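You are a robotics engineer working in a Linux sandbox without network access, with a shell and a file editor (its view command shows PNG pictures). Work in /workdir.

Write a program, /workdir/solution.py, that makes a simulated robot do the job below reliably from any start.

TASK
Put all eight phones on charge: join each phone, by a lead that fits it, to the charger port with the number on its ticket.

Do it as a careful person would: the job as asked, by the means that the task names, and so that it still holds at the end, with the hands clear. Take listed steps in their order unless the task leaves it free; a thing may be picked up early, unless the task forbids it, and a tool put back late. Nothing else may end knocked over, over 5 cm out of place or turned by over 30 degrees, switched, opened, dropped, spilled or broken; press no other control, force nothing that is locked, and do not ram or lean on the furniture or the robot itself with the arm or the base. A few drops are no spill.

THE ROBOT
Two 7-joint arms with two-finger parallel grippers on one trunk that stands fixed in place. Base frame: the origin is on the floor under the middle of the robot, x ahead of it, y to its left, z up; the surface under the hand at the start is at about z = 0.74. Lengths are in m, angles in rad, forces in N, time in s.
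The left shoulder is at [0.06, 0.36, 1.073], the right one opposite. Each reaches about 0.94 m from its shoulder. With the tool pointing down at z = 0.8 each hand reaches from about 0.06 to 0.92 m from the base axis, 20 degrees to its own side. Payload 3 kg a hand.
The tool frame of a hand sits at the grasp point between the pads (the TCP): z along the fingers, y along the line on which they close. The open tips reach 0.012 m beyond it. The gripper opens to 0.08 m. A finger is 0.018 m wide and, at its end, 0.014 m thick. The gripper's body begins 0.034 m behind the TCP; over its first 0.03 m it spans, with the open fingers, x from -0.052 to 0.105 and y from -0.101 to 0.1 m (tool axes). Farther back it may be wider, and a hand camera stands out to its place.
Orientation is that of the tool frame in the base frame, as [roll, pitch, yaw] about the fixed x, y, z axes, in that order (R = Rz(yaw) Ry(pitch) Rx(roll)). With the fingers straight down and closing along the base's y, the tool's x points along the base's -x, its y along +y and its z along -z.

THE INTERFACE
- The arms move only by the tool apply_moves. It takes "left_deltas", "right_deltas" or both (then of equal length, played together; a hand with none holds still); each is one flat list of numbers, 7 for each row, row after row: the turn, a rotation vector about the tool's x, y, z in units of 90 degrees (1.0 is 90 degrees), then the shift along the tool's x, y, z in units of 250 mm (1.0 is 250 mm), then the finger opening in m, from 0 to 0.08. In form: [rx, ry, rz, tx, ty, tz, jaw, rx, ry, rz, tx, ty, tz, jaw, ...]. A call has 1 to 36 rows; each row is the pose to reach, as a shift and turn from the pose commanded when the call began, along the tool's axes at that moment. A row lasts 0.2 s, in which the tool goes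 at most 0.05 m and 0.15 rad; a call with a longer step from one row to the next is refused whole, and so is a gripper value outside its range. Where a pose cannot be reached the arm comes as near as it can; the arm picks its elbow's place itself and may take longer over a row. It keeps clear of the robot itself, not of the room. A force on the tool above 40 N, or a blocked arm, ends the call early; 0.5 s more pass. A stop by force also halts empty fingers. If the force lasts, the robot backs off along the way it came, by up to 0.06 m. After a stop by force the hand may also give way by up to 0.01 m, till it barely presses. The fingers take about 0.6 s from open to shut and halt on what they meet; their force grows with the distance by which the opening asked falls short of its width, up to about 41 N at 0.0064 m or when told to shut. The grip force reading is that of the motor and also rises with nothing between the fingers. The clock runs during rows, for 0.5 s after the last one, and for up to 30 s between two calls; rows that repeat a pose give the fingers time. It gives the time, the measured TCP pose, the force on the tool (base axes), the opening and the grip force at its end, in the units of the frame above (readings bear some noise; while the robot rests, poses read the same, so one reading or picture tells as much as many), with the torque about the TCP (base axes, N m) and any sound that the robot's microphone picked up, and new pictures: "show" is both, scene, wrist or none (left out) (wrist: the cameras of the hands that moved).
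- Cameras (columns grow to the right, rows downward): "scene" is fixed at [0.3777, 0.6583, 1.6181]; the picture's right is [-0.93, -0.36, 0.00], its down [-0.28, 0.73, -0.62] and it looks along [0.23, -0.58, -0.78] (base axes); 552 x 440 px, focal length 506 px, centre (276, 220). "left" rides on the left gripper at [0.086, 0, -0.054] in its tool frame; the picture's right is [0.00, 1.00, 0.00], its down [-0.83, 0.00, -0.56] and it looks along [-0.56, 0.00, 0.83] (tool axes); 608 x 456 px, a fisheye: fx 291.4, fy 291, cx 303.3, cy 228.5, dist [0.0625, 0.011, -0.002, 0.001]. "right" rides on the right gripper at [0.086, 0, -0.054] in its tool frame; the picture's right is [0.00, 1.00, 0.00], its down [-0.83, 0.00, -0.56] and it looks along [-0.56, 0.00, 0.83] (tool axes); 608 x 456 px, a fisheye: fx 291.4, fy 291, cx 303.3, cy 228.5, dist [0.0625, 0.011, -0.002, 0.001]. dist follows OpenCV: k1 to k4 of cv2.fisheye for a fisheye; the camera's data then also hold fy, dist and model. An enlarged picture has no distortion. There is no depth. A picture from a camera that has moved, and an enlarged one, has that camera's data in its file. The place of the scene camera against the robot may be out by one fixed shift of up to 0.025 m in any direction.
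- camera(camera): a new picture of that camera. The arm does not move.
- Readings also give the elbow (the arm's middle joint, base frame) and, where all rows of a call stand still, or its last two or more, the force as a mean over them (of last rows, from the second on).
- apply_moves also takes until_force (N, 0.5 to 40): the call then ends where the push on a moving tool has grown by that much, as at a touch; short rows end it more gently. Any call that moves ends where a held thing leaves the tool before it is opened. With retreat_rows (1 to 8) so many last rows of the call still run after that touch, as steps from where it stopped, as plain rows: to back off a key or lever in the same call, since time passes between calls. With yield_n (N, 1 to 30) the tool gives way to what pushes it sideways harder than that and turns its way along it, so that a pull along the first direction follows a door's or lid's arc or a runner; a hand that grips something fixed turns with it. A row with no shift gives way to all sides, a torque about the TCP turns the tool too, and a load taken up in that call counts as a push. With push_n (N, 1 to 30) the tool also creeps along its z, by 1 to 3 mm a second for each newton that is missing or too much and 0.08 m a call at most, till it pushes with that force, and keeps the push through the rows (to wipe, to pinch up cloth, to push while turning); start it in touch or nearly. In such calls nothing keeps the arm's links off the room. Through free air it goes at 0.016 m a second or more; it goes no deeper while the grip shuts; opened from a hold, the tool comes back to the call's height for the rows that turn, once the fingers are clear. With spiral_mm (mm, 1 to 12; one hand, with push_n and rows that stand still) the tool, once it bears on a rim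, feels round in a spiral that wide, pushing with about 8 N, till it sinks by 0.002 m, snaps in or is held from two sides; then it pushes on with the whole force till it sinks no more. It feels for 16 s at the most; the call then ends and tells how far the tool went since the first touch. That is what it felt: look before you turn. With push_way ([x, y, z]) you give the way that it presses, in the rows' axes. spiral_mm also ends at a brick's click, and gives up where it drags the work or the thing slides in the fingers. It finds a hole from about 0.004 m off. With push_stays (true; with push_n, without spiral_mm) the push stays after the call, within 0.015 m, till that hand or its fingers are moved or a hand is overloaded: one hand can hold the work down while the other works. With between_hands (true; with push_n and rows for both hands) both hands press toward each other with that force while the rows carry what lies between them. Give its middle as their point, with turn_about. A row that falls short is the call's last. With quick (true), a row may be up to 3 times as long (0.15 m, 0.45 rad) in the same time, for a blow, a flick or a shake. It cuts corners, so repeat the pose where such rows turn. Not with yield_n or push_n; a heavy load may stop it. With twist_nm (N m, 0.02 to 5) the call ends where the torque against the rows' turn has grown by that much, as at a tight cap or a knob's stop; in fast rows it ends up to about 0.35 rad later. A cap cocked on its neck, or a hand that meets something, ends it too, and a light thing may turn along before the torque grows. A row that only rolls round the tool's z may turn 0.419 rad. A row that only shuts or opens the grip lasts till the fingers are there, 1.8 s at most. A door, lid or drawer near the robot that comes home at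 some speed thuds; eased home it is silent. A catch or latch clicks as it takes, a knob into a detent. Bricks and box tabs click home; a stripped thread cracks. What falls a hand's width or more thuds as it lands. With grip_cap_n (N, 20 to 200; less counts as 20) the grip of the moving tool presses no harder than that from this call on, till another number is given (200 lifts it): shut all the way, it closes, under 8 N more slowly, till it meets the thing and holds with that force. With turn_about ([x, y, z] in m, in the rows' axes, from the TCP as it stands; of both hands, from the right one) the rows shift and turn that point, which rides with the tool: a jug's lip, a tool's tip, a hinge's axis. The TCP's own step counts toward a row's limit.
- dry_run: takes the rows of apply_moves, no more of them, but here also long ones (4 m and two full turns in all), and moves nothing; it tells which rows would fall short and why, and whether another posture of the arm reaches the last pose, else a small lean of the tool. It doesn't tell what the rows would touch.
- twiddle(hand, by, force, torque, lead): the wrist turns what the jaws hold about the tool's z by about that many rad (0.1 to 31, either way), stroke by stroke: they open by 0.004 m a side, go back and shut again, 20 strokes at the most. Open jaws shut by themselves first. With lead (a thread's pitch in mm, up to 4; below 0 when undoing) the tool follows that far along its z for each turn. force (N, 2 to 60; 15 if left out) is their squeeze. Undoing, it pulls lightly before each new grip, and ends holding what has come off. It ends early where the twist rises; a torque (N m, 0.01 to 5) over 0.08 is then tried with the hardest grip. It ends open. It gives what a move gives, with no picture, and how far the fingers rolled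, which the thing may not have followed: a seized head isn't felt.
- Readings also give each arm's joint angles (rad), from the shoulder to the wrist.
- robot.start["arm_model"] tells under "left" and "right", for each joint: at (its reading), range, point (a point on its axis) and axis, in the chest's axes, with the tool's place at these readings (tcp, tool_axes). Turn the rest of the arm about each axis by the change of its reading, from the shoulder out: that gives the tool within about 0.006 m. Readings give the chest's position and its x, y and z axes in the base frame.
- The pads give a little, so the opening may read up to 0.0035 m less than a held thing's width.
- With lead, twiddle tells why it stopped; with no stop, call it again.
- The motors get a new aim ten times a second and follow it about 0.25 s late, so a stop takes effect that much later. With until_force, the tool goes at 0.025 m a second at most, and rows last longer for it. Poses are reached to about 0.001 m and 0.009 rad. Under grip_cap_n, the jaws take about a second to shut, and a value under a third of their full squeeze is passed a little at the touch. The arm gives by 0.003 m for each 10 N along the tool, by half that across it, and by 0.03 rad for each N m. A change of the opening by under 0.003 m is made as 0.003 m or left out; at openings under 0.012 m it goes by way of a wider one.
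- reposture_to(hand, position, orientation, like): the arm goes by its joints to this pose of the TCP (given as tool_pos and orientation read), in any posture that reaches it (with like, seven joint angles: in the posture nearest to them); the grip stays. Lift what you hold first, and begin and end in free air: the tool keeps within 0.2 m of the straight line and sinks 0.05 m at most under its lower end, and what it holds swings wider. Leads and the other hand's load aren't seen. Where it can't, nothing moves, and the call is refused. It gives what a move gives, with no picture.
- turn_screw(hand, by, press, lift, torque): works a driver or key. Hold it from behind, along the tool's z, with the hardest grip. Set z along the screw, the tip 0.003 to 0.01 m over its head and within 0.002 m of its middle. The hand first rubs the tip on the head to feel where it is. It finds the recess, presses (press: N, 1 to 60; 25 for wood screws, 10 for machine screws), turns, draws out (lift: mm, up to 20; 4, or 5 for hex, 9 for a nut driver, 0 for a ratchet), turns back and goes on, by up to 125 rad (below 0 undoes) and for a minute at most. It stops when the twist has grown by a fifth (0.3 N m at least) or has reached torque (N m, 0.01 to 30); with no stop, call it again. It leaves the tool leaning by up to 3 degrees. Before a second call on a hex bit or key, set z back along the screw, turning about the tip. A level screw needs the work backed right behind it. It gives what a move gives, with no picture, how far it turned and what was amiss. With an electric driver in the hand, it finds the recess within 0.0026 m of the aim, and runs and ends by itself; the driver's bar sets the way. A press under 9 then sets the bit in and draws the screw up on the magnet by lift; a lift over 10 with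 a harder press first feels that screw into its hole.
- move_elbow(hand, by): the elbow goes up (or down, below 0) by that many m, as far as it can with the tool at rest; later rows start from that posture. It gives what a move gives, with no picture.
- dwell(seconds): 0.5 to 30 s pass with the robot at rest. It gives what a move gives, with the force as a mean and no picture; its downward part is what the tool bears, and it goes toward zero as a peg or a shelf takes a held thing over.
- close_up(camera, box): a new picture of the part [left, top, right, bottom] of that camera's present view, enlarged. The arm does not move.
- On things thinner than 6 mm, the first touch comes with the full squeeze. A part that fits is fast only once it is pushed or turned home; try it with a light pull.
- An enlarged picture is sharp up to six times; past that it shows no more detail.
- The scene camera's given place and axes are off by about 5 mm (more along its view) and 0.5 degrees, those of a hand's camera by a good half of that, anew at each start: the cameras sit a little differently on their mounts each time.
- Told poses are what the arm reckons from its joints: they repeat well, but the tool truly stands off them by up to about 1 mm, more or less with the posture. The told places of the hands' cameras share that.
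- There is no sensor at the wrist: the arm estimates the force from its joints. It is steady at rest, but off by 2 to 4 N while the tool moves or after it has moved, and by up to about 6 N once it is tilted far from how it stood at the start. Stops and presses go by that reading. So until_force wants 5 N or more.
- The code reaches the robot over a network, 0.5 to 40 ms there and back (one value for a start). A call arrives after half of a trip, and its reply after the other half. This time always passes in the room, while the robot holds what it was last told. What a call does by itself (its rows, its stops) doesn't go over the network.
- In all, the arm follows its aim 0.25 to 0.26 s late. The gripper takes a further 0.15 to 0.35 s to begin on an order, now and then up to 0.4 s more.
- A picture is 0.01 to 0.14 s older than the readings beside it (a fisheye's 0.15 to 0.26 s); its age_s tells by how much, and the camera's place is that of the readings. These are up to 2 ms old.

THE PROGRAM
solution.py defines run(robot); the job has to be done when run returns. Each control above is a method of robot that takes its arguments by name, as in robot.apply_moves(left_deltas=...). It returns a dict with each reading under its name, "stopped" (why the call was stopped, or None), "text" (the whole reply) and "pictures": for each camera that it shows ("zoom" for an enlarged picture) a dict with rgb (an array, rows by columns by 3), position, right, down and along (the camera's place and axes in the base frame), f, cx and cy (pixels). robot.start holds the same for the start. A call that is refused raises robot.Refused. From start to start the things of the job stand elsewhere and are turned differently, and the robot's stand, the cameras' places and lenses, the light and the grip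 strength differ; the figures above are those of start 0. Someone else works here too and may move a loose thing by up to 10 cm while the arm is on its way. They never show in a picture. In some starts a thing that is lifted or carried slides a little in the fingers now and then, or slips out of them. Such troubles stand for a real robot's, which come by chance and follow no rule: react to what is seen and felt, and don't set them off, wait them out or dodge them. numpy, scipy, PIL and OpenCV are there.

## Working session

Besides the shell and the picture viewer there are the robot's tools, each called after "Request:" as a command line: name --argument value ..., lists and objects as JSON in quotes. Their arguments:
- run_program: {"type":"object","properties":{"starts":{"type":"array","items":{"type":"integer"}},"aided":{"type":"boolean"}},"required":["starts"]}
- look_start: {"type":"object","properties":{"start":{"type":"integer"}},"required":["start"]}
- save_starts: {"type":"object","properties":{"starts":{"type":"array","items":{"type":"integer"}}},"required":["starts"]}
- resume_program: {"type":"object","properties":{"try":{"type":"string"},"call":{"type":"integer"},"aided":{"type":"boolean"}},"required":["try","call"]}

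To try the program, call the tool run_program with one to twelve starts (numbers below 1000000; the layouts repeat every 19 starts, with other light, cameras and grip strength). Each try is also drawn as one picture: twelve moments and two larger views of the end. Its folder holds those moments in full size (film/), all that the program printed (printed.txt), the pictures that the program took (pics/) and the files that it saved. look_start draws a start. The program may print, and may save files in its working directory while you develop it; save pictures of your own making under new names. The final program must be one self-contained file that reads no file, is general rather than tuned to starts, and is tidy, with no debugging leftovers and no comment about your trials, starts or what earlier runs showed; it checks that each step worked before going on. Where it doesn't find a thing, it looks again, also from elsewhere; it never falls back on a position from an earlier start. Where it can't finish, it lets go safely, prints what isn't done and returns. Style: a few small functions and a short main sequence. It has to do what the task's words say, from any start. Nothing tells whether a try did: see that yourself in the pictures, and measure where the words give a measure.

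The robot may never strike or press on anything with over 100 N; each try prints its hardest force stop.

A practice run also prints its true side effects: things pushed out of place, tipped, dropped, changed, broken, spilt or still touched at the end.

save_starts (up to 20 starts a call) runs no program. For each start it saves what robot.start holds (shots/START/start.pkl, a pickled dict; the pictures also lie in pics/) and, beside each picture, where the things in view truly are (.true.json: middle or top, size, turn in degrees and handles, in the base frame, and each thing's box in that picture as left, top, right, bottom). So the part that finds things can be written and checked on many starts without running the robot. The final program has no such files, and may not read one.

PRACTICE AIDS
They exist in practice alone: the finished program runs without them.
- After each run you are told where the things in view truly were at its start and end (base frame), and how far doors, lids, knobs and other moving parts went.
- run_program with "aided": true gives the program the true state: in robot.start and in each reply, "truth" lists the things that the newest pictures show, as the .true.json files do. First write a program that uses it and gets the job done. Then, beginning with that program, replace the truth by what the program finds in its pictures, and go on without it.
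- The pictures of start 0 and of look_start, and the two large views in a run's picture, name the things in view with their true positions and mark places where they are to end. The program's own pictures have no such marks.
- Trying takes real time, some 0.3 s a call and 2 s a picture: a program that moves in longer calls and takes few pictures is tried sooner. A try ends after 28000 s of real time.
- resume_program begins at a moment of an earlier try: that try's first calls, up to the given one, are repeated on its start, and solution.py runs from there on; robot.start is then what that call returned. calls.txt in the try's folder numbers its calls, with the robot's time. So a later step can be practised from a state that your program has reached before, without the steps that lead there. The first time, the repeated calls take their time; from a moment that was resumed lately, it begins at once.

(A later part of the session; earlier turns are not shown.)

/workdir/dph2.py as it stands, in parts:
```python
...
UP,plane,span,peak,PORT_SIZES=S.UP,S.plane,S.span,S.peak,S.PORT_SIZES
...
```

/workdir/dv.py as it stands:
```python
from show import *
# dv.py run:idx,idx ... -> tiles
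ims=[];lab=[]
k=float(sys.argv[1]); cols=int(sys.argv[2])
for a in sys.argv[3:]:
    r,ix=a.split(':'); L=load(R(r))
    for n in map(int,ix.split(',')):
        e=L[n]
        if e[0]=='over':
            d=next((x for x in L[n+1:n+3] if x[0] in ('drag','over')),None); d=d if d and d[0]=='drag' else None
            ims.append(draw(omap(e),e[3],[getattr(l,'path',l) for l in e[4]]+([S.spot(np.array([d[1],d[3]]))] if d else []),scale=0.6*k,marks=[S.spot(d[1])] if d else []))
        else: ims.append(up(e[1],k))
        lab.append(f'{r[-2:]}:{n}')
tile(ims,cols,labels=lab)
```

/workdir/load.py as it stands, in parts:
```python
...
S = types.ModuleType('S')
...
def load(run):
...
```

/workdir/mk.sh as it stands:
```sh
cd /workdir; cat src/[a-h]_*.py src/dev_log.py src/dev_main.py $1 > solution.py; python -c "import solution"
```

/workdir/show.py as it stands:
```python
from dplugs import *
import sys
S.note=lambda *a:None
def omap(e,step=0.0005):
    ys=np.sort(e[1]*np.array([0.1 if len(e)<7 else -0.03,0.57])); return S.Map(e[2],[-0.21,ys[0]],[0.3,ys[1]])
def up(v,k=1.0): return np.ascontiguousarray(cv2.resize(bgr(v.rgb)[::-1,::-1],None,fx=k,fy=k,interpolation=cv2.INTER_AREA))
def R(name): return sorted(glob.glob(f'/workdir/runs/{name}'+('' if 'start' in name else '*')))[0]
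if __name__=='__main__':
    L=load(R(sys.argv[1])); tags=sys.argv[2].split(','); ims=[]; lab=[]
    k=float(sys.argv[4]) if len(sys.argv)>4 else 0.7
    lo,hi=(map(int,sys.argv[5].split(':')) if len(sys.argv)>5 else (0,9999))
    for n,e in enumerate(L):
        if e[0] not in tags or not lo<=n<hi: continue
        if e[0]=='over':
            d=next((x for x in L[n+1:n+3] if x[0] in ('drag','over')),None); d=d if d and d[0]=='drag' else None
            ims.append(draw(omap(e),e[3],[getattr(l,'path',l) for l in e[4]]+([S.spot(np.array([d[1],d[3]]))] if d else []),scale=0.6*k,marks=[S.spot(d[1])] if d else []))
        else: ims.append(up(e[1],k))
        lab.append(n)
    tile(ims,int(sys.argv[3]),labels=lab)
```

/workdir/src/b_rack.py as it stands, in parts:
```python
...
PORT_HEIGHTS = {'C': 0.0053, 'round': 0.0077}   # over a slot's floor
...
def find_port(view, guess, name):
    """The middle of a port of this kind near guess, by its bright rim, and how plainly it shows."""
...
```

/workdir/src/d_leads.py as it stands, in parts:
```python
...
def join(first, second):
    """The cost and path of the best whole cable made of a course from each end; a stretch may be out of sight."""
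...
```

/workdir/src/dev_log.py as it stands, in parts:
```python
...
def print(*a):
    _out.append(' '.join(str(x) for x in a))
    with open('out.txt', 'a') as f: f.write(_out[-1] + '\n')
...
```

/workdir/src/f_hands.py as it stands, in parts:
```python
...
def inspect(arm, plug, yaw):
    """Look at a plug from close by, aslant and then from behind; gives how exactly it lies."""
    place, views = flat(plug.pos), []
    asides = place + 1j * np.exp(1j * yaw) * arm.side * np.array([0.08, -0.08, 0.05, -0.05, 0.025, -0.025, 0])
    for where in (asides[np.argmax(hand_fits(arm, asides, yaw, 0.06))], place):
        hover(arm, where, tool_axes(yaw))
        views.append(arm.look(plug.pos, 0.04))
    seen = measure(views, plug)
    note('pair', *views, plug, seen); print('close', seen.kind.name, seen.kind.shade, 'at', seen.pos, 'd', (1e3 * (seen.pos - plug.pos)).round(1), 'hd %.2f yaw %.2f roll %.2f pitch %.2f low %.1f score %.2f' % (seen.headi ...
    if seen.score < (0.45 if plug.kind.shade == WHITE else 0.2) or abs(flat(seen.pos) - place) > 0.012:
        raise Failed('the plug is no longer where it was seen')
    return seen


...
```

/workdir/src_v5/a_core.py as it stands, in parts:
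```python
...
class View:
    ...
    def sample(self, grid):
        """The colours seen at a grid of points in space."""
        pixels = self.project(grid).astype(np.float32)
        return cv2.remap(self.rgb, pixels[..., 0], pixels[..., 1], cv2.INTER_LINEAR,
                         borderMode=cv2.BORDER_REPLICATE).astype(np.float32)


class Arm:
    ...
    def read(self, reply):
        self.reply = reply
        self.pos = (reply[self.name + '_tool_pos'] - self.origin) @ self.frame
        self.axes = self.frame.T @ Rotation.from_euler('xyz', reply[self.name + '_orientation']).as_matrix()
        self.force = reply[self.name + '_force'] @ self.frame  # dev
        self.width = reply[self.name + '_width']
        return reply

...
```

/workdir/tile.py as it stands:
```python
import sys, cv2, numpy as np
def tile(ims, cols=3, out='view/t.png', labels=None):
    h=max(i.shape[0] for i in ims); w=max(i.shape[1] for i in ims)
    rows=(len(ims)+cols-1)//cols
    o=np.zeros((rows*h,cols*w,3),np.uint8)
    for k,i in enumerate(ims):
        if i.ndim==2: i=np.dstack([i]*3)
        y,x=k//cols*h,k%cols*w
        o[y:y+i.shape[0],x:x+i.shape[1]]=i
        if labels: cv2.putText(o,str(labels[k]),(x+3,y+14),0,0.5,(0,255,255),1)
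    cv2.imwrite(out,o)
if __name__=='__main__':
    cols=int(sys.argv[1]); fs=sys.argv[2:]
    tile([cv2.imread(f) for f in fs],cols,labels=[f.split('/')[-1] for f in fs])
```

View /workdir/view/t.png

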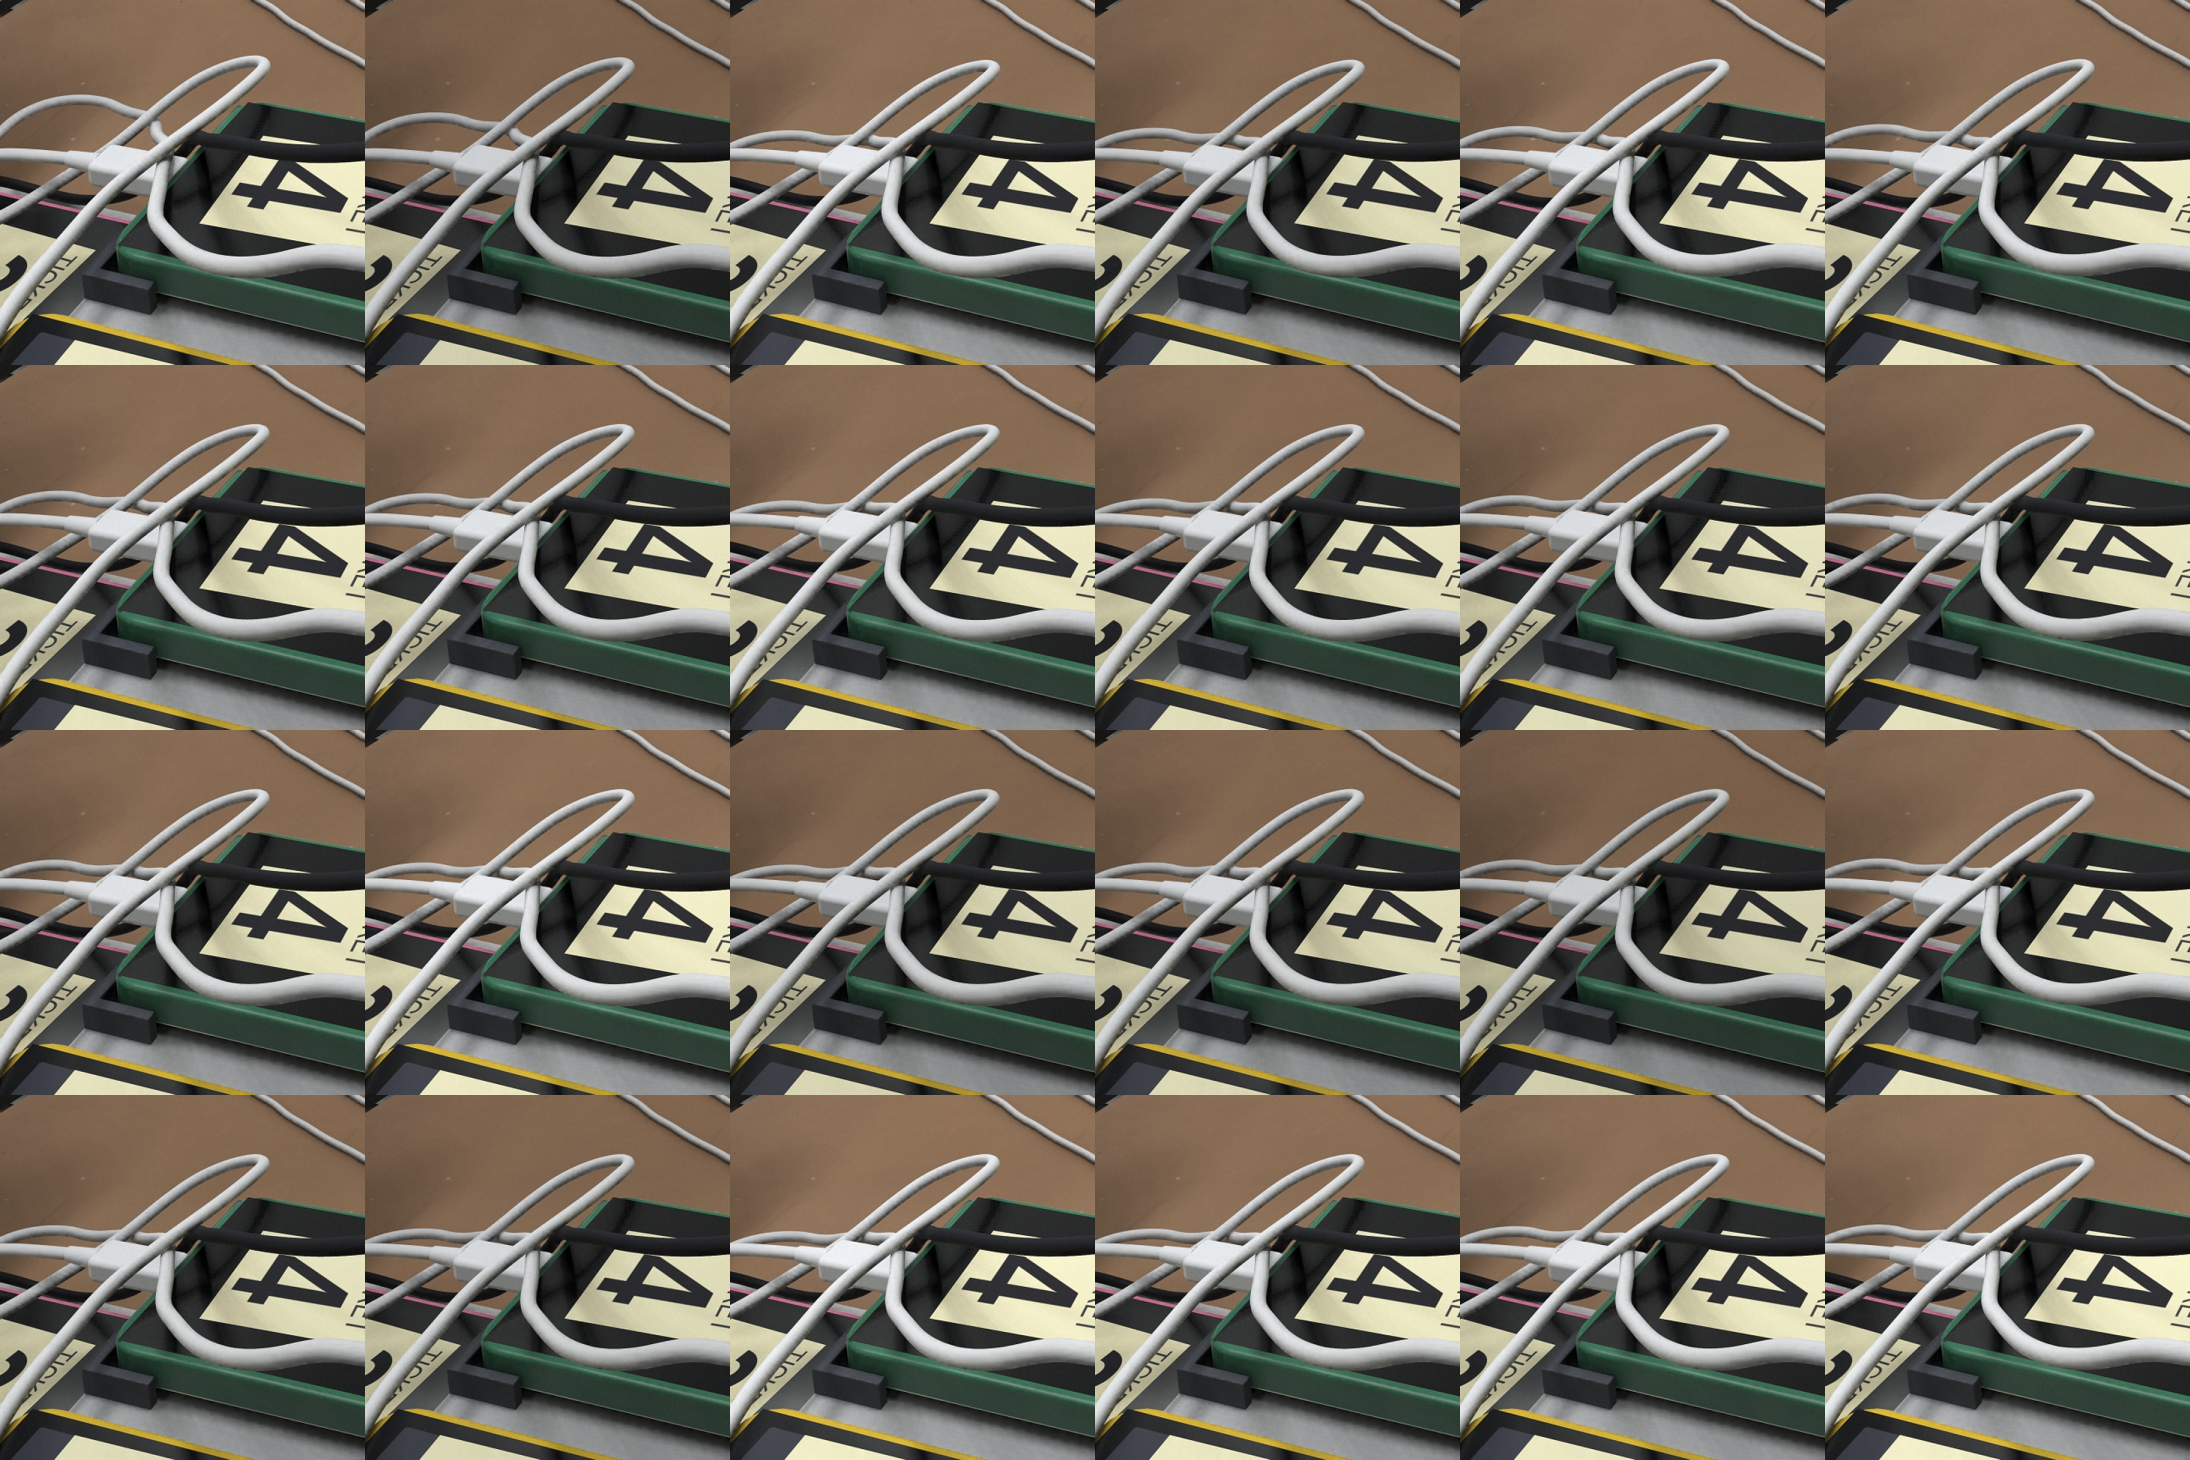

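```bash
cd /workdir
python lg.py 044_start38 | cut -c1-520
```

```text
##### 044_start38

#8 t77 AC,AC,AC,Ar GRIP(0.20,0.30,0.27) A w15.1 h0.13+0.37 #11 L0.6 s3.1 IN40
#13 t121 AC,AC,A*C,Ar PULL(0.11,0.31,1.0) c17 0.09,0.27>0.04,0.32 cw1.9
#15 t144 AC,AC,A*C,Ar GRIP(0.07,0.34,0.84) C r0.12 w11.2 #17 L0.0 s2.9 IN41
#19 t181 AC,AC,Ar GRIP(0.25,0.39,-0.33) A w15.1 h0.13+0.37 #22 L0.2 s2.9 IN10
#24 t223 AC,A*C!,Ar PULL(0.11,0.39,1.84) c1 0.12,0.35>0.12,0.30 cw1.9
#26 t247 AC,A*-,Ar START | fetch back [True, False] | unplug [-0.7 -0.3  0.4] | unplug 0.0151 | !! 261.6 left [0.1834 0.1123 0.1441] None ['heard: pop'] h0.17+0.38 #29 L0.0 s3.6 IN10
#34 t292 AC,A*C!,Ar PULL(0.15,0.44,1.73) c1 0.15,0.38>0.16,0.32 cw1.9
#36 t316 AC,A*C!,Ar PULL(0.15,0.38,1.77) c1 0.15,0.34>0.16,0.30 cw1.9
#38 t340 AC,A*C!,Ar PULL(0.15,0.34,1.88) c1 0.16,0.30>0.12,0.28 cw1.9
#40 t365 AC,-C,A*-,Ar START | fetch back [True, False] | unplug [-0.3  0.4  0.1] | unplug 0.0151 | !! 377.4 left [0.1834 0.1123 0.1441] None ['heard: pop'] h0.09+0.37 #43 L0.4 s3.5 IN10
#48 t408 AC,A*C!,Ar PULL(0.06,0.40,2.02) c1 0.08,0.36>0.08,0.30 cw1.9
#50 t432 AC,A*C!,Ar GRIP(0.06,0.35,1.87) C r-1.56 p-0.15 w6.1 H hw6.1 rw11.2 #54 L0.4 s5.5 IN11
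#56 t505 AC,Ar GRIP(0.15,0.42,-0.07) A s0.47 w15.1 h0.12+0.4 #59 L3.8 s3.8 IN20
#61 t547 AC,A*r GRIP(0.10,0.38,1.9) r sk-0.1 r-0.22 s0.37 w8.9 #63 L-1.6 s5.6 IN21
#65 t586 AC GRIP(0.12,0.27,-0.52) A sk-0.2 w15.1 h0.12+0.4 #68 L-0.2 s3.5 IN30
#70 t628 A*C GRIP(0.09,0.41,1.77) C w10.9 #72 L-0.4 s4.7 IN31
#83 t674 AC,AC,AC,Ar GRIP(0.24,-0.44,-0.21) A w15.1 h0.11-0.39 #86 L-0.4 s0.4 NO24:3.7 IN50
#88 t720 AC,AC,A*C,Ar GRIP(0.10,-0.37,-1.45) C w10.9 #90 L0.2 s0.5 IN51
#92 t758 AC,AC,Ar PULL(0.23,-0.28,-0.29) c4 0.19,-0.27>-0.04,-0.36 cw2.4
#94 t786 AC,AC,Ar GRIP(-0.01,-0.40,-1.03) A r-0.08 w15.3 h0.12-0.41 #97 L0.8 s-1.4 NO24:-0.9 #99 L1.0 s-0.7 NO24:-0.4 #101 L2.2 s-0.2 NO24:0.3 H hw7.9 rw15.1 #105 L-0.8 s0.4 NO24:0.4 #107 L-0.6 s0.2 NO24:0.5 #109 L0.4 s0.2 NO24:0.7 | the A plug for ticket 7 did not snap in put
#111 t910 AC,AC,Ar GRIP(0.09,-0.38,-0.94) A p-0.19 w15.1 h0.12-0.39 #114 L1.2 s1.3 NO24:4.3 IN70
#116 t956 AC,A*C,Ar GRIP(0.07,-0.41,-1.68) C r0.69 w12.2 H hw6.1 rw11.2 #120 L1.2 s0.4 IN71
#122 t1025 AC,Ar GRIP(0.22,-0.35,-0.42) A w15.1 h0.12-0.4 #125 L-1.6 s-1.3 NO24:-1. #127 L-1.4 s-1. NO24:-0.7 #129 L-0.2 s-0.9 NO24:0.7 H hw8.1 rw15.1 #133 L-0.4 s-0.1 NO24:-0.1 #135 L-0.6 s0.2 NO24:0.4 #137 L0.6 s0.4 NO24:0.8 | the A plug for ticket 8 did not snap in put
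#139 t1146 AC,Ar GRIP(0.10,-0.38,-1.2) A p-0.15 w15.1 h0.13-0.4 #142 L-0.6 s-2.5 NO24:-1.6 #144 L0.4 s-1.6 NO24:-1.1 #146 L1.4 s-1. NO24:-0.1 H hw8.9 rw15.1 #150 L-0.4 s0.5 NO24:0.7 #152 L-0.2 s0.7 NO24:0.8 #154 L0.4 s0.7 NO24:1. | the A plug for ticket 8 did not snap in put
#156 t1267 A-,Ar PULL(0.10,-0.39,-1.24) c2 0.07,-0.30>-0.06,-0.32 cw1.8
#158 t1289 AC,Ar GRIP(0.04,-0.37,-0.58) A p-0.21 w15.1 h0.13-0.39 #161 L-0.2 s-1.1 NO24:-0.8 #163 L0.2 s-0.8 NO24:-0.4 #165 L1.6 s0.1 NO24:2.3 NO33:10.7 H hw7.3 rw15.1 #169 L-4.4 s6.8 NO24:6.9 NO33:7.1 #171 L-4.4 s6.7 NO24:6.7 NO33:8.4 #173 L1.2 s8.6 NO24:9.1 NO33:10.4 | the A plug for ticket 8 did not snap in put
#175 t1430 AC,Ar PULL(0.10,-0.37,-0.91) c5 0.01,-0.21>-0.06,-0.22 cw1.9
#177 t1454 AC,Ar GRIP(0.05,-0.34,-0.46) A p-0.13 w15.1 h0.13-0.39 #180 L1.2 s-1.1 NO24:-0.7 #182 L1.2 s-1. NO24:-0.6 #184 L2.0 s-0.3 NO24:2. H hw8.1 rw15.1 #188 L-1.4 s2.5 NO24:2.5 NO33:6.4 #190 L0.6 s6.1 NO24:6.2 NO33:6.6 #192 L4.0 s6.8 NO24:6.8 NO33:7.1 | the A plug for ticket 8 did not snap in put
#194 t1590 AC,Ar START(0.09,-0.38,-1.03) | fetch back [False, False] cw1.6 h0.2-0.37 put
#196 t1624 AC,Ar GRIP(0.02,-0.36,2.45) A dn3.4 w15.1 h0.13-0.39 #199 L-1.4 s6.8 NO24:6.8 NO33:7.5 #201 L0.0 s7.3 NO24:7.5 NO33:9.4 #203 L4.4 s10.2 NO24:10.4 NO33:10.4 H hw4.6 | the other hand did not get hold of the plug put
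#206 t1730 AC,Ar GRIP(0.07,-0.36,-0.75) A r0.73 p-0.11 low-3.4 s0.37 | the plug is no longer where it was seen
#208 t1746 A!C,Ar GRIP(0.08,-0.26,-0.48) A sk-0.7 s0.50 w15.3 put
#210 t1775 A!C,Ar GRIP(0.16,-0.36,-0.29) A p-0.07 s0.48 w15.1 h0.16-0.38 #213 L3.2 s-0.2 NO24:-0.1 #215 L2.8 s-0.1 NO24:0.2 #217 L4.0 s0.8 NO24:4.5 NO33:8.7 H hw7.3 rw15.1 #221 L1.6 s4.6 NO24:4.3 NO33:8.6 #223 L-2.2 s8.4 NO24:8.6 NO33:8.6 #225 L-1.2 s9.1 NO24:9.1 NO33:9.3 | the A plug for ticket 6 did not snap in put
#227 t1919 A!r PULL(0.08,-0.37,-0.02) c1 0.01,-0.34>-0.06,-0.38 cw2.4 | Not on charge: tickets [8, 6]
```

```bash
cd /workdir; python dv.py 0.75 5 044_start38:86,97,98,105,106,114,125,126,133,134,142,143,150,151,213; grep -A3 -E '^#(86|97|105|125|133|150) ' runs/044_start38/out.txt | cut -c1-120; python - <<'E'
import pickle
st,_=pickle.load(open('/workdir/runs/044_start38/state.pkl','rb')); print(st[0][0], st[0][1][0], st[0][2], st[1][2])
E
```

```text
#86 port lift -0.4 0.0151
push 9 True [ 0.4 -0.4  0. ] []
push 24 True [ 3.7 -1.4  0. ] []
push 33 False [ 9.4 -1.4 -0.2] ['heard: snap']
--
#97 port lift 0.8 0.0153
push 9 True [-1.4 -0.1 -0.3] []
push 24 True [-0.9  0.5 -1. ] []
#99 port lift 1.0 0.0151
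--
#105 port lift -0.8 0.0151
push 9 True [ 0.4  0.2 -0.1] []
push 24 True [ 0.4  0.5 -0.2] []
#107 port lift -0.6 0.0151
--
#125 port lift -1.6 0.0151
push 9 True [-1.3  0.   1. ] []
push 24 True [-1.   0.  -0.5] []
#127 port lift -1.4 0.0151
--
#133 port lift -0.4 0.0151
push 9 True [-0.1 -0.2  0.2] []
push 24 True [-0.1 -0.4 -0.1] []
#135 port lift -0.6 0.0151
--
#150 port lift -0.4 0.0151
push 9 True [ 0.5 -0.1  0.2] []
push 24 True [0.7 0.3 0.4] []
#152 port lift -0.2 0.0151
[ 0.52423047 -0.0247352   0.74      ] [ 0.99999138 -0.00415214  0.        ] [-5.22471584e-04 -1.92569149e-03 -3.91682339e-03 -1.57531910e-05
  3.84418184e-03 -7.77640109e-03] [ 0.00087095 -0.0008546   0.00084687  0.00171313  0.00990621  0.00147244]
```

View /workdir/view/t.png

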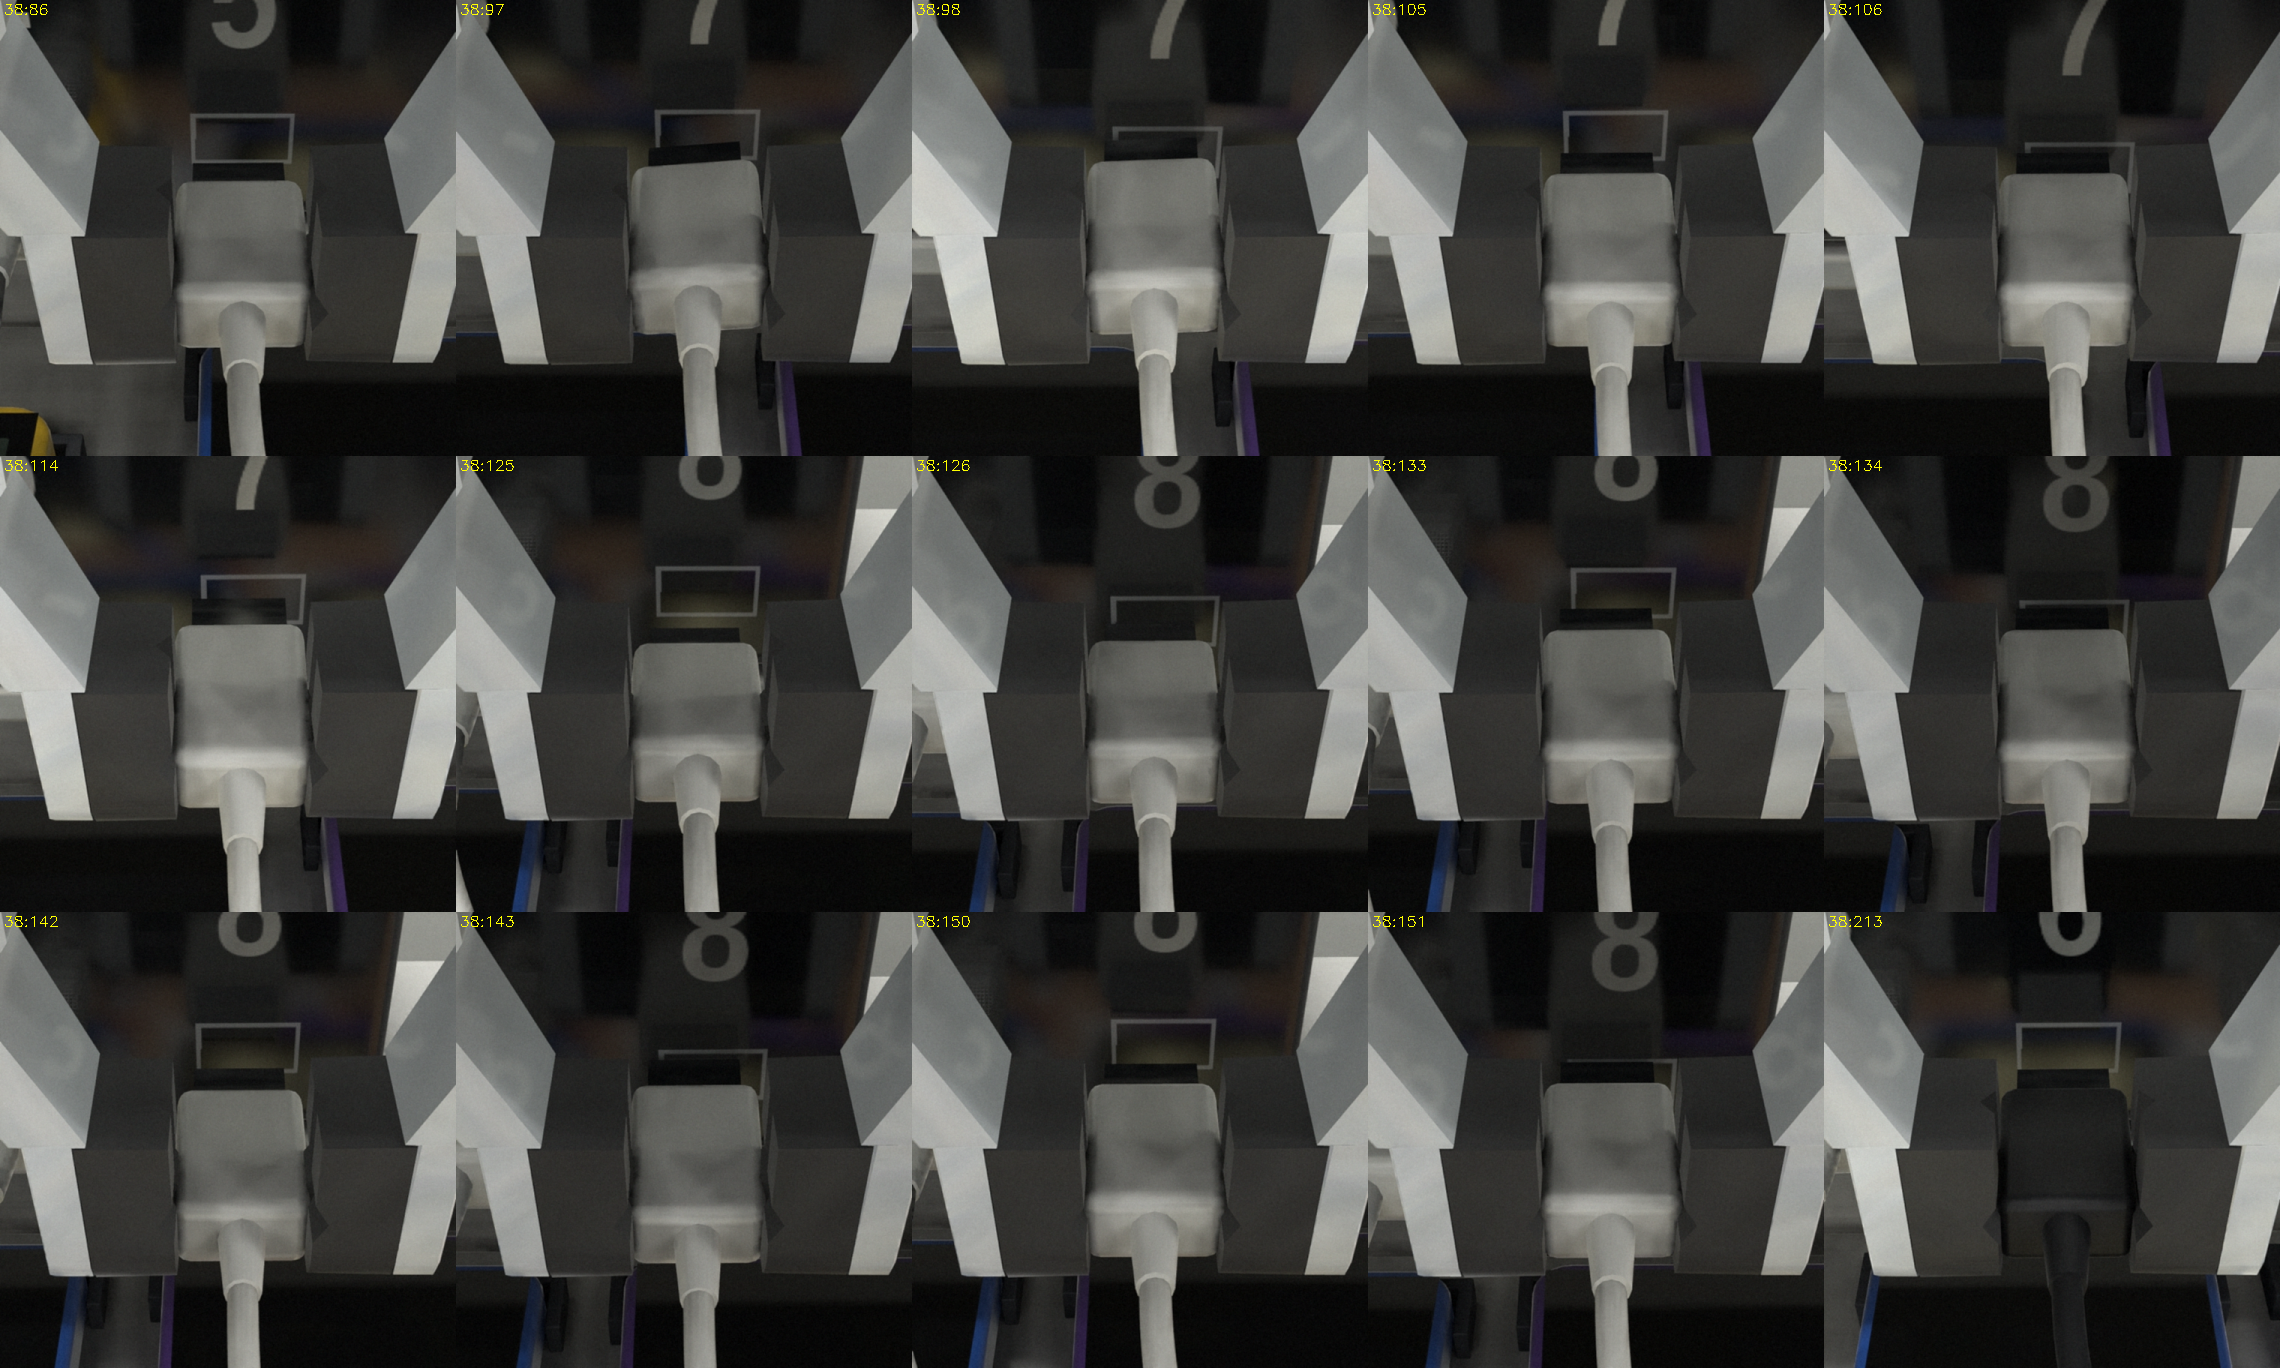

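```bash
cd /workdir; sh mk.sh; cat load.py; cat > dside.py <<'E'
from show import *
import re
from scipy import ndimage
def centre(view, middle, kind):
    """lateral place of the mirror line of fingers and plug"""
    step=0.0001
    grid=S.plane(middle+[0,0,kind.height/2],[1,0,0],[0,1,0],S.span(0.008,0.0005),S.span(kind.width/2+0.004,step))
    light=np.log(view.sample(grid).mean(-1)+8)
    e=abs(ndimage.gaussian_filter1d(light,2,axis=1,order=1))
    e=np.sqrt(e); e-=e.mean(1,keepdims=True)
    c=sum(np.convolve(r,r) for r in e); m=len(c)//2
    w=c[m-40:m+41]
    return (np.argmax(w)-40)*step/2
rows=[]
for r in sorted(glob.glob('/workdir/runs/'+sys.argv[1]+'*')):
    L=load(r); txt=open(r+'/out.txt').read()
    for n,e in enumerate(L):
        if e[0]!='port': continue
        _,view,kind,pos,axes,mid,_=e
        middle=pos+axes@mid
        tip=middle+[S.BODY+kind.tip+0.009,0,0]
        cand=S.CHARGER_PORTS if kind.name=='A' else S.SLOTS+S.UP*S.PORT_HEIGHTS[kind.name]
        port=cand[np.argmin(np.linalg.norm(cand-tip,axis=1))]
        seen,score=S.find_port(view,port,kind.name)
        c=centre(view,middle,kind)
        blk=txt.split('#%d port'%n)[1].split('#')[0]
        ps=re.findall(r'push (\d+) \w+ \[([^\]]*)\] (.*)',blk)
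        out=' '.join(f"{f}:{','.join(v.split())}"+('*' if 'snap' in s else '') for f,v,s in ps)
        print(r[-2:],n,kind.name[0],kind.shade,'L' if port[1]>0 else 'R','score %.2f'%score,'port dy %.1f dz %.1f'%tuple(1e3*(seen-port)[1:]),'hand %.1f'%(1e3*(middle-port)[1]),'sym %.1f'%(1e3*c),'need %.1f'%(1e3*(seen[1]-middle[1]-c)),blk.split()[1],'|',out)
E
python dside.py 044 > /tmp/side.txt; wc -l /tmp/side.txt; grep ' A ' /tmp/side.txt | cut -c1-150 | awk 'NR%1==0' | head -75
```

```text
import pickle, glob, cv2, numpy as np, types, os
from tile import tile
np.set_printoptions(precision=4, suppress=True, linewidth=170)
S = types.ModuleType('S')
for f in sorted(glob.glob('/workdir/src/[a-h]_*.py')):
    exec(compile(open(f).read(), f, 'exec'), S.__dict__)
S.note=lambda *a:None
class LazyView(S.View):
    def __init__(self): pass
    def __getattr__(self, k):
        if k == 'rgb':
            self.rgb = np.ascontiguousarray(cv2.imread(self.path)[:, :, ::-1]); return self.rgb
        raise AttributeError(k)
def load(run):
    run = glob.glob(run)[0] if not os.path.isdir(run) else run
    zs = sorted(glob.glob(run + '/pics/*_zoom.png'), key=lambda f: int(os.path.basename(f).split('_')[0]))
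    class U(pickle.Unpickler):
        def persistent_load(self, pid):
            if pid[0] == 'view':
                v = LazyView(); v.__dict__.update(pid[1]); v.path = zs[v.index] if v.index < len(zs) else None; return v
            if pid[0] == 'lead': return S.Lead(*pid[1])
            if pid[0] == 'phone': return pid[1]
            if pid[0] == 'kind': return S.KINDS[pid[1]%4]
            o = object.__new__(getattr(S, pid[1])); o.__dict__.update(pid[2])
            if pid[1]=='Plug' and 'roll' not in o.__dict__: o.roll=o.pitch=0.
            return o
    return U(open(run + '/log.pkl', 'rb')).load()
def bgr(a): return np.ascontiguousarray(np.clip(a, 0, 255).astype(np.uint8)[..., ::-1])
def survey(i): return load(glob.glob(f'/workdir/runs/00[678]_start{i}')[0])
167 /tmp/side.txt
35 11 A 0 L score 0.36 port dy 0.2 dz 0.4 hand 0.6 sym 0.1 need -0.4 0.2 | 9:1.8,0.3,-0. 24:7.8,0.2,0.1*
35 20 A 1 L score 0.47 port dy 0.7 dz 0.4 hand 0.2 sym 0.2 need 0.3 4.8 | 9:-0.1,-0.3,0.5 24:2.,0.2,0.5
35 22 A 1 L score 0.33 port dy 0.6 dz 0.9 hand 0.1 sym 0.2 need 0.4 1.0 | 9:0.9,0.1,-0.6 24:4.4,0.2,-0.6 33:8.8,0.3,-2.2
35 24 A 1 L score 0.51 port dy 0.6 dz 0.4 hand 0.4 sym 0.0 need 0.2 0.6 | 9:5.5,0.1,-0.2 24:5.9,0.3,-0.2 33:8.4,0.1,-0.3
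35 28 A 1 L score 0.36 port dy 0.4 dz 0.4 hand 0.2 sym -0.2 need 0.3 2.2 | 9:5.3,0.2,0.3 24:12.4,0.3,0.5*
35 37 A 0 L score 0.35 port dy 0.9 dz 0.1 hand 0.1 sym 0.3 need 0.5 0.0 | 9:-0.,-0.4,0.2 24:8.5,0.3,0.3*
35 51 A 0 L score 0.57 port dy 0.8 dz 0.2 hand 0.5 sym 0.1 need 0.3 0.0 | 9:-0.1,-0.2,0.3 24:7.2,0.3,-0.1*
35 69 A 0 R score 0.37 port dy -0.5 dz 0.9 hand -0.0 sym 0.8 need -1.3 1.4 | 9:2.7,-0.9,-0.6 24:4.6,-0.5,-0.4 33:9.9,-0.9,-0.4*
35 78 A 0 R score 0.53 port dy -0.3 dz 0.4 hand 0.4 sym 0.9 need -1.7 -1.4 | 9:-0.7,0.3,0.2 24:-0.8,-0.,1.
35 80 A 0 R score 0.52 port dy -0.3 dz 0.4 hand -0.4 sym 0.8 need -0.7 -1.6 | 9:-0.,-0.4,-0.4 24:8.1,-0.9,-0.*
35 91 A 0 R score 0.50 port dy -0.4 dz 1.1 hand 0.2 sym 0.9 need -1.5 0.6 | 9:-0.8,-1.,-0.2 24:-0.3,-0.9,-1.1
35 93 A 0 R score 0.35 port dy -0.5 dz 1.0 hand 0.1 sym 0.8 need -1.3 1.0 | 9:-0.3,-0.6,-0.2 24:-0.1,-0.8,-0.6
35 95 A 0 R score 0.55 port dy -0.4 dz 0.7 hand -0.0 sym 1.0 need -1.4 2.0 | 9:-0.4,-0.9,-1. 24:0.4,-0.7,-2.1
35 99 A 0 R score 0.69 port dy -0.4 dz 0.9 hand -0.3 sym 1.0 need -1.2 3.4 | 9:-1.3,0.6,0.3 24:-1.1,0.5,-1.
35 101 A 0 R score 0.54 port dy -0.5 dz 0.8 hand -0.2 sym 0.9 need -1.2 4.0 | 9:-1.,-0.2,0.2 24:7.7,-0.8,-0.7*
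35 116 A 1 R score 0.66 port dy -0.0 dz 1.2 hand 0.3 sym 1.2 need -1.6 3.6 | 9:-0.2,0.3,-0.4 24:0.3,0.3,0.2
35 118 A 1 R score 0.31 port dy -0.4 dz 2.0 hand -0.5 sym 0.8 need -0.6 4.6 | 9:0.7,-0.2,0.3 24:2.7,-0.6,-0.3 33:9.,-0.8,-2.8
35 120 A 1 R score 0.42 port dy -0.2 dz 0.9 hand 0.1 sym 1.0 need -1.3 -0.4 | 9:6.6,-0.2,0.3 24:7.1,0.9,-0. 33:9.6,0.1,-2.7
35 124 A 1 R score 0.48 port dy -0.2 dz 0.8 hand 0.5 sym 0.9 need -1.6 -7.6 | 9:14.2,-0.2,0.5 24:15.1,-0.6,0.6
35 126 A 1 R score 0.44 port dy -0.4 dz 1.1 hand -0.2 sym 0.8 need -1.0 -7.6 | 9:16.1,-0.8,-1.5 24:17.1,-0.8,-1.8
35 128 A 1 R score 0.58 port dy -0.3 dz 0.4 hand -0.0 sym 0.9 need -1.2 -7.0 | 9:13.6,-0.4,0.3 24:13.8,-0.3,0.4
35 133 A 1 R score 0.41 port dy -0.3 dz 0.9 hand 0.3 sym 0.9 need -1.4 5.4 | 9:3.3,-0.6,0.3 24:4.4,-0.7,0.2 33:11.9,-0.9,-1.*
36 11 A 0 L score 0.64 port dy -0.1 dz 0.8 hand 0.4 sym -0.2 need -0.4 -1.2 | 9:3.8,-0.4,1.1 24:8.5,-0.7,1.4*
36 20 A 1 L score 0.58 port dy 0.1 dz 0.5 hand 0.4 sym -0.2 need -0.2 3.6 | 9:3.6,0.,0.2 24:9.1,-0.2,0.3*
36 29 A 0 L score 0.51 port dy 0.1 dz 0.9 hand 0.0 sym 0.2 need -0.2 0.4 | 9:2.8,-0.1,-0.1 24:8.9,-0.2,-0.*
36 40 A 0 L score 0.65 port dy 0.2 dz 1.3 hand -0.3 sym 0.1 need 0.4 0.8 | 9:3.9,-0.3,0.1 24:9.,-0.1,0.5*
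36 58 A 0 R score 0.83 port dy 0.5 dz 0.2 hand 0.3 sym 0.1 need 0.1 -0.2 | 9:4.1,0.3,0. 24:9.8,0.7,-0.5*
36 67 A 0 R score 0.27 port dy 1.0 dz -1.4 hand 0.2 sym 0.2 need 0.7 -0.2 | 9:3.5,0.5,-0.2 24:9.5,0.8,0.1*
36 80 A 1 R score 0.65 port dy 0.4 dz 0.1 hand 0.5 sym 0.2 need -0.2 2.8 | 9:3.7,0.3,0.3 24:9.4,0.6,0.4*
36 91 A 0 R score 0.54 port dy 0.4 dz 0.3 hand -0.9 sym -0.2 need 1.5 0.6 | 9:3.7,0.6,0.1 24:9.9,0.6,0.3*
37 11 A 0 L score 0.38 port dy -0.1 dz -0.4 hand 0.2 sym -1.1 need 0.8 0.0 | 9:2.5,0.5,-0.8 24:4.9,0.5,-0.9 33:9.8,0.7,-1.*
37 24 A 1 L score 0.62 port dy -0.1 dz -0.2 hand 0.1 sym -1.2 need 1.0 3.2 | 9:1.7,0.4,0.7 24:10.3,0.5,0.2*
37 35 A 0 L score 0.56 port dy -0.3 dz -0.5 hand 0.6 sym -1.2 need 0.3 -0.6 | 9:-0.3,-0.2,-0.4 24:8.5,0.6,-0.1*
37 52 A 0 L score 0.71 port dy -0.2 dz -0.4 hand 0.5 sym -1.2 need 0.5 -1.4 | 9:1.8,0.3,0.1 24:10.1,0.3,0.2*
37 83 A 0 R score 0.73 port dy -0.4 dz 0.0 hand 0.3 sym -1.2 need 0.5 -0.2 | 9:4.,0.7,0. 24:8.9,1.1,-0.4*
37 92 A 0 R score 0.59 port dy -0.3 dz 0.0 hand -0.8 sym -1.2 need 1.7 -0.4 | 9:3.9,0.8,0.1 24:9.,1.1,0.1*
37 105 A 0 R score 0.56 port dy -0.4 dz 0.3 hand 0.2 sym -1.1 need 0.6 1.6 | 9:1.4,0.5,0.2 24:8.3,0.9,-0.1*
37 118 A 1 R score 0.30 port dy -0.2 dz 0.4 hand -0.4 sym -1.1 need 1.4 5.0 | 9:2.,0.7,0.2 24:4.1,1.,0. 33:8.2,1.,-1.3
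37 120 A 1 R score 0.43 port dy -0.3 dz 0.1 hand 0.1 sym -1.2 need 0.8 0.0 | 9:2.8,0.4,0.1 24:11.9,1.1,-0.9*
38 11 A 0 L score 0.29 port dy -0.7 dz -0.2 hand -0.1 sym 0.2 need -0.9 0.6 | 9:3.1,-0.9,-0.2 24:8.5,-1.2,-0.2*
38 22 A 0 L score 0.85 port dy -0.5 dz 0.4 hand -0.3 sym 0.4 need -0.7 0.2 | 9:2.9,-1.,0.3 24:8.7,-1.2,0.3*
38 29 A 0 L score 0.40 port dy -0.4 dz -0.0 hand 0.7 sym 0.6 need -1.7 0.0 | 9:3.6,-0.5,-0.2 24:9.1,-1.1,0.*
38 43 A 0 L score 0.63 port dy -0.7 dz 0.3 hand -0.3 sym 0.1 need -0.5 0.4 | 9:3.5,-0.7,0.4 24:8.8,-1.1,0.5*
38 59 A 1 L score 0.71 port dy -0.5 dz 0.5 hand 0.2 sym 0.3 need -1.1 3.8 | 9:3.8,-1.,0.6 24:9.3,-1.1,0.9*
38 68 A 0 L score 0.47 port dy -0.7 dz -0.1 hand 0.3 sym 0.1 need -1.1 -0.2 | 9:3.5,-0.6,0.3 24:9.5,-1.2,0.*
38 86 A 0 R score 0.81 port dy -1.4 dz 0.3 hand -1.2 sym 0.2 need -0.4 -0.4 | 9:0.4,-0.4,0. 24:3.7,-1.4,0. 33:9.4,-1.4,-0.2*
38 97 A 0 R score 0.45 port dy -1.7 dz -0.2 hand -0.1 sym 0.0 need -1.6 0.8 | 9:-1.4,-0.1,-0.3 24:-0.9,0.5,-1.
38 99 A 0 R score 0.42 port dy -1.6 dz -0.2 hand 0.6 sym 0.1 need -2.2 1.0 | 9:-0.7,0.,-0.2 24:-0.4,0.1,-0.5
38 101 A 0 R score 0.75 port dy -1.5 dz -0.3 hand 0.2 sym 0.2 need -1.9 2.2 | 9:-0.2,-0.1,0.4 24:0.3,0.2,0.
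38 105 A 0 R score 0.42 port dy -1.5 dz 0.1 hand -0.4 sym 0.1 need -1.3 -0.8 | 9:0.4,0.2,-0.1 24:0.4,0.5,-0.2
38 107 A 0 R score 0.65 port dy -1.7 dz -0.3 hand -0.4 sym 0.2 need -1.4 -0.6 | 9:0.2,0.,-0.4 24:0.5,-0.2,0.1
38 109 A 0 R score 0.51 port dy -1.7 dz -0.1 hand -0.0 sym 0.1 need -1.7 0.4 | 9:0.2,0.3,-0. 24:0.7,0.1,-0.7
38 114 A 0 R score 0.42 port dy -1.8 dz -0.2 hand 0.2 sym 0.2 need -2.1 1.2 | 9:1.3,-1.5,-0.2 24:4.3,-1.6,-1.1 33:9.2,-1.4,-0.6*
38 125 A 0 R score 0.66 port dy -1.5 dz -0.5 hand 0.0 sym 0.5 need -2.0 -1.6 | 9:-1.3,0.,1. 24:-1.,0.,-0.5
38 127 A 0 R score 0.58 port dy -1.5 dz -0.4 hand -0.2 sym 0.6 need -1.8 -1.4 | 9:-1.,0.3,-0.6 24:-0.7,0.4,-0.7
38 129 A 0 R score 0.31 port dy -1.7 dz -0.4 hand -0.0 sym 0.2 need -1.9 -0.2 | 9:-0.9,0.1,0.5 24:0.7,0.1,-1.6
38 133 A 0 R score 0.30 port dy -1.6 dz -0.7 hand 0.3 sym 0.2 need -2.2 -0.4 | 9:-0.1,-0.2,0.2 24:-0.1,-0.4,-0.1
38 135 A 0 R score 0.70 port dy -1.4 dz 0.1 hand 0.4 sym 0.5 need -2.2 -0.6 | 9:0.2,0.4,-0.1 24:0.4,0.3,-0.2
38 137 A 0 R score 0.50 port dy -1.7 dz -0.6 hand 0.1 sym -0.2 need -1.6 0.6 | 9:0.4,0.3,0.3 24:0.8,0.4,0.1
38 142 A 0 R score 0.59 port dy -1.7 dz -0.2 hand -0.4 sym 0.2 need -1.5 -0.6 | 9:-2.5,0.4,0.2 24:-1.6,0.5,-0.5
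38 144 A 0 R score 0.32 port dy -1.6 dz -0.4 hand 0.3 sym 0.2 need -2.1 0.4 | 9:-1.6,0.4,-0.1 24:-1.1,0.4,-1.1
38 146 A 0 R score 0.39 port dy -1.6 dz -0.0 hand 0.0 sym 0.1 need -1.7 1.4 | 9:-1.,0.3,-0.1 24:-0.1,-0.1,-1.1
38 150 A 0 R score 0.61 port dy -1.4 dz -0.3 hand -0.1 sym 0.2 need -1.5 -0.4 | 9:0.5,-0.1,0.2 24:0.7,0.3,0.4
38 152 A 0 R score 0.69 port dy -1.4 dz 0.1 hand -0.7 sym 0.3 need -1.0 -0.2 | 9:0.7,0.4,0.5 24:0.8,0.1,0.1
38 154 A 0 R score 0.48 port dy -1.6 dz -0.5 hand 0.7 sym 0.2 need -2.5 0.4 | 9:0.7,0.,0.6 24:1.,0.,0.5
38 161 A 0 R score 0.45 port dy -1.7 dz -0.4 hand -0.7 sym 0.4 need -1.4 -0.2 | 9:-1.1,0.4,-0.4 24:-0.8,0.3,-0.9
38 163 A 0 R score 0.53 port dy -0.9 dz 0.0 hand 0.2 sym 0.1 need -1.1 0.2 | 9:-0.8,-0.5,0. 24:-0.4,0.1,-1.1
38 165 A 0 R score 0.43 port dy -1.9 dz -0.2 hand 0.1 sym 0.0 need -2.0 1.6 | 9:0.1,-0.6,-0.4 24:2.3,-1.7,-1.3 33:10.7,-1.8,-2.7
38 169 A 0 R score 0.56 port dy -1.8 dz -0.8 hand -0.8 sym 0.0 need -1.0 -4.4 | 9:6.8,0.2,0.1 24:6.9,0.1,0.1 33:7.1,-0.8,-0.
38 171 A 0 R score 0.57 port dy -1.5 dz -0.4 hand 0.1 sym 0.1 need -1.7 -4.4 | 9:6.7,0.1,-0.6 24:6.7,0.1,-0.2 33:8.4,-0.2,-0.8
38 173 A 0 R score 0.60 port dy -1.5 dz -0.6 hand -0.3 sym 0.2 need -1.4 1.2 | 9:8.6,-0.,0.4 24:9.1,-0.1,-0.5 33:10.4,0.1,-2.1
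38 180 A 0 R score 0.43 port dy -1.6 dz 0.2 hand 0.5 sym -0.2 need -1.8 1.2 | 9:-1.1,-0.4,0.1 24:-0.7,0.,-0.7
38 182 A 0 R score 0.36 port dy -1.5 dz -0.1 hand 0.3 sym 0.2 need -2.0 1.2 | 9:-1.,0.,-0.7 24:-0.6,0.3,-1.5
38 184 A 0 R score 0.52 port dy -1.8 dz -0.2 hand 0.7 sym -0.2 need -2.2 2.0 | 9:-0.3,-0.4,-0.7 24:2.,0.,-4.3
38 188 A 0 R score 0.57 port dy -1.4 dz -0.3 hand 0.4 sym 0.2 need -2.1 -1.4 | 9:2.5,-0.1,-0.1 24:2.5,-0.1,-0. 33:6.4,0.4,-5.3
```

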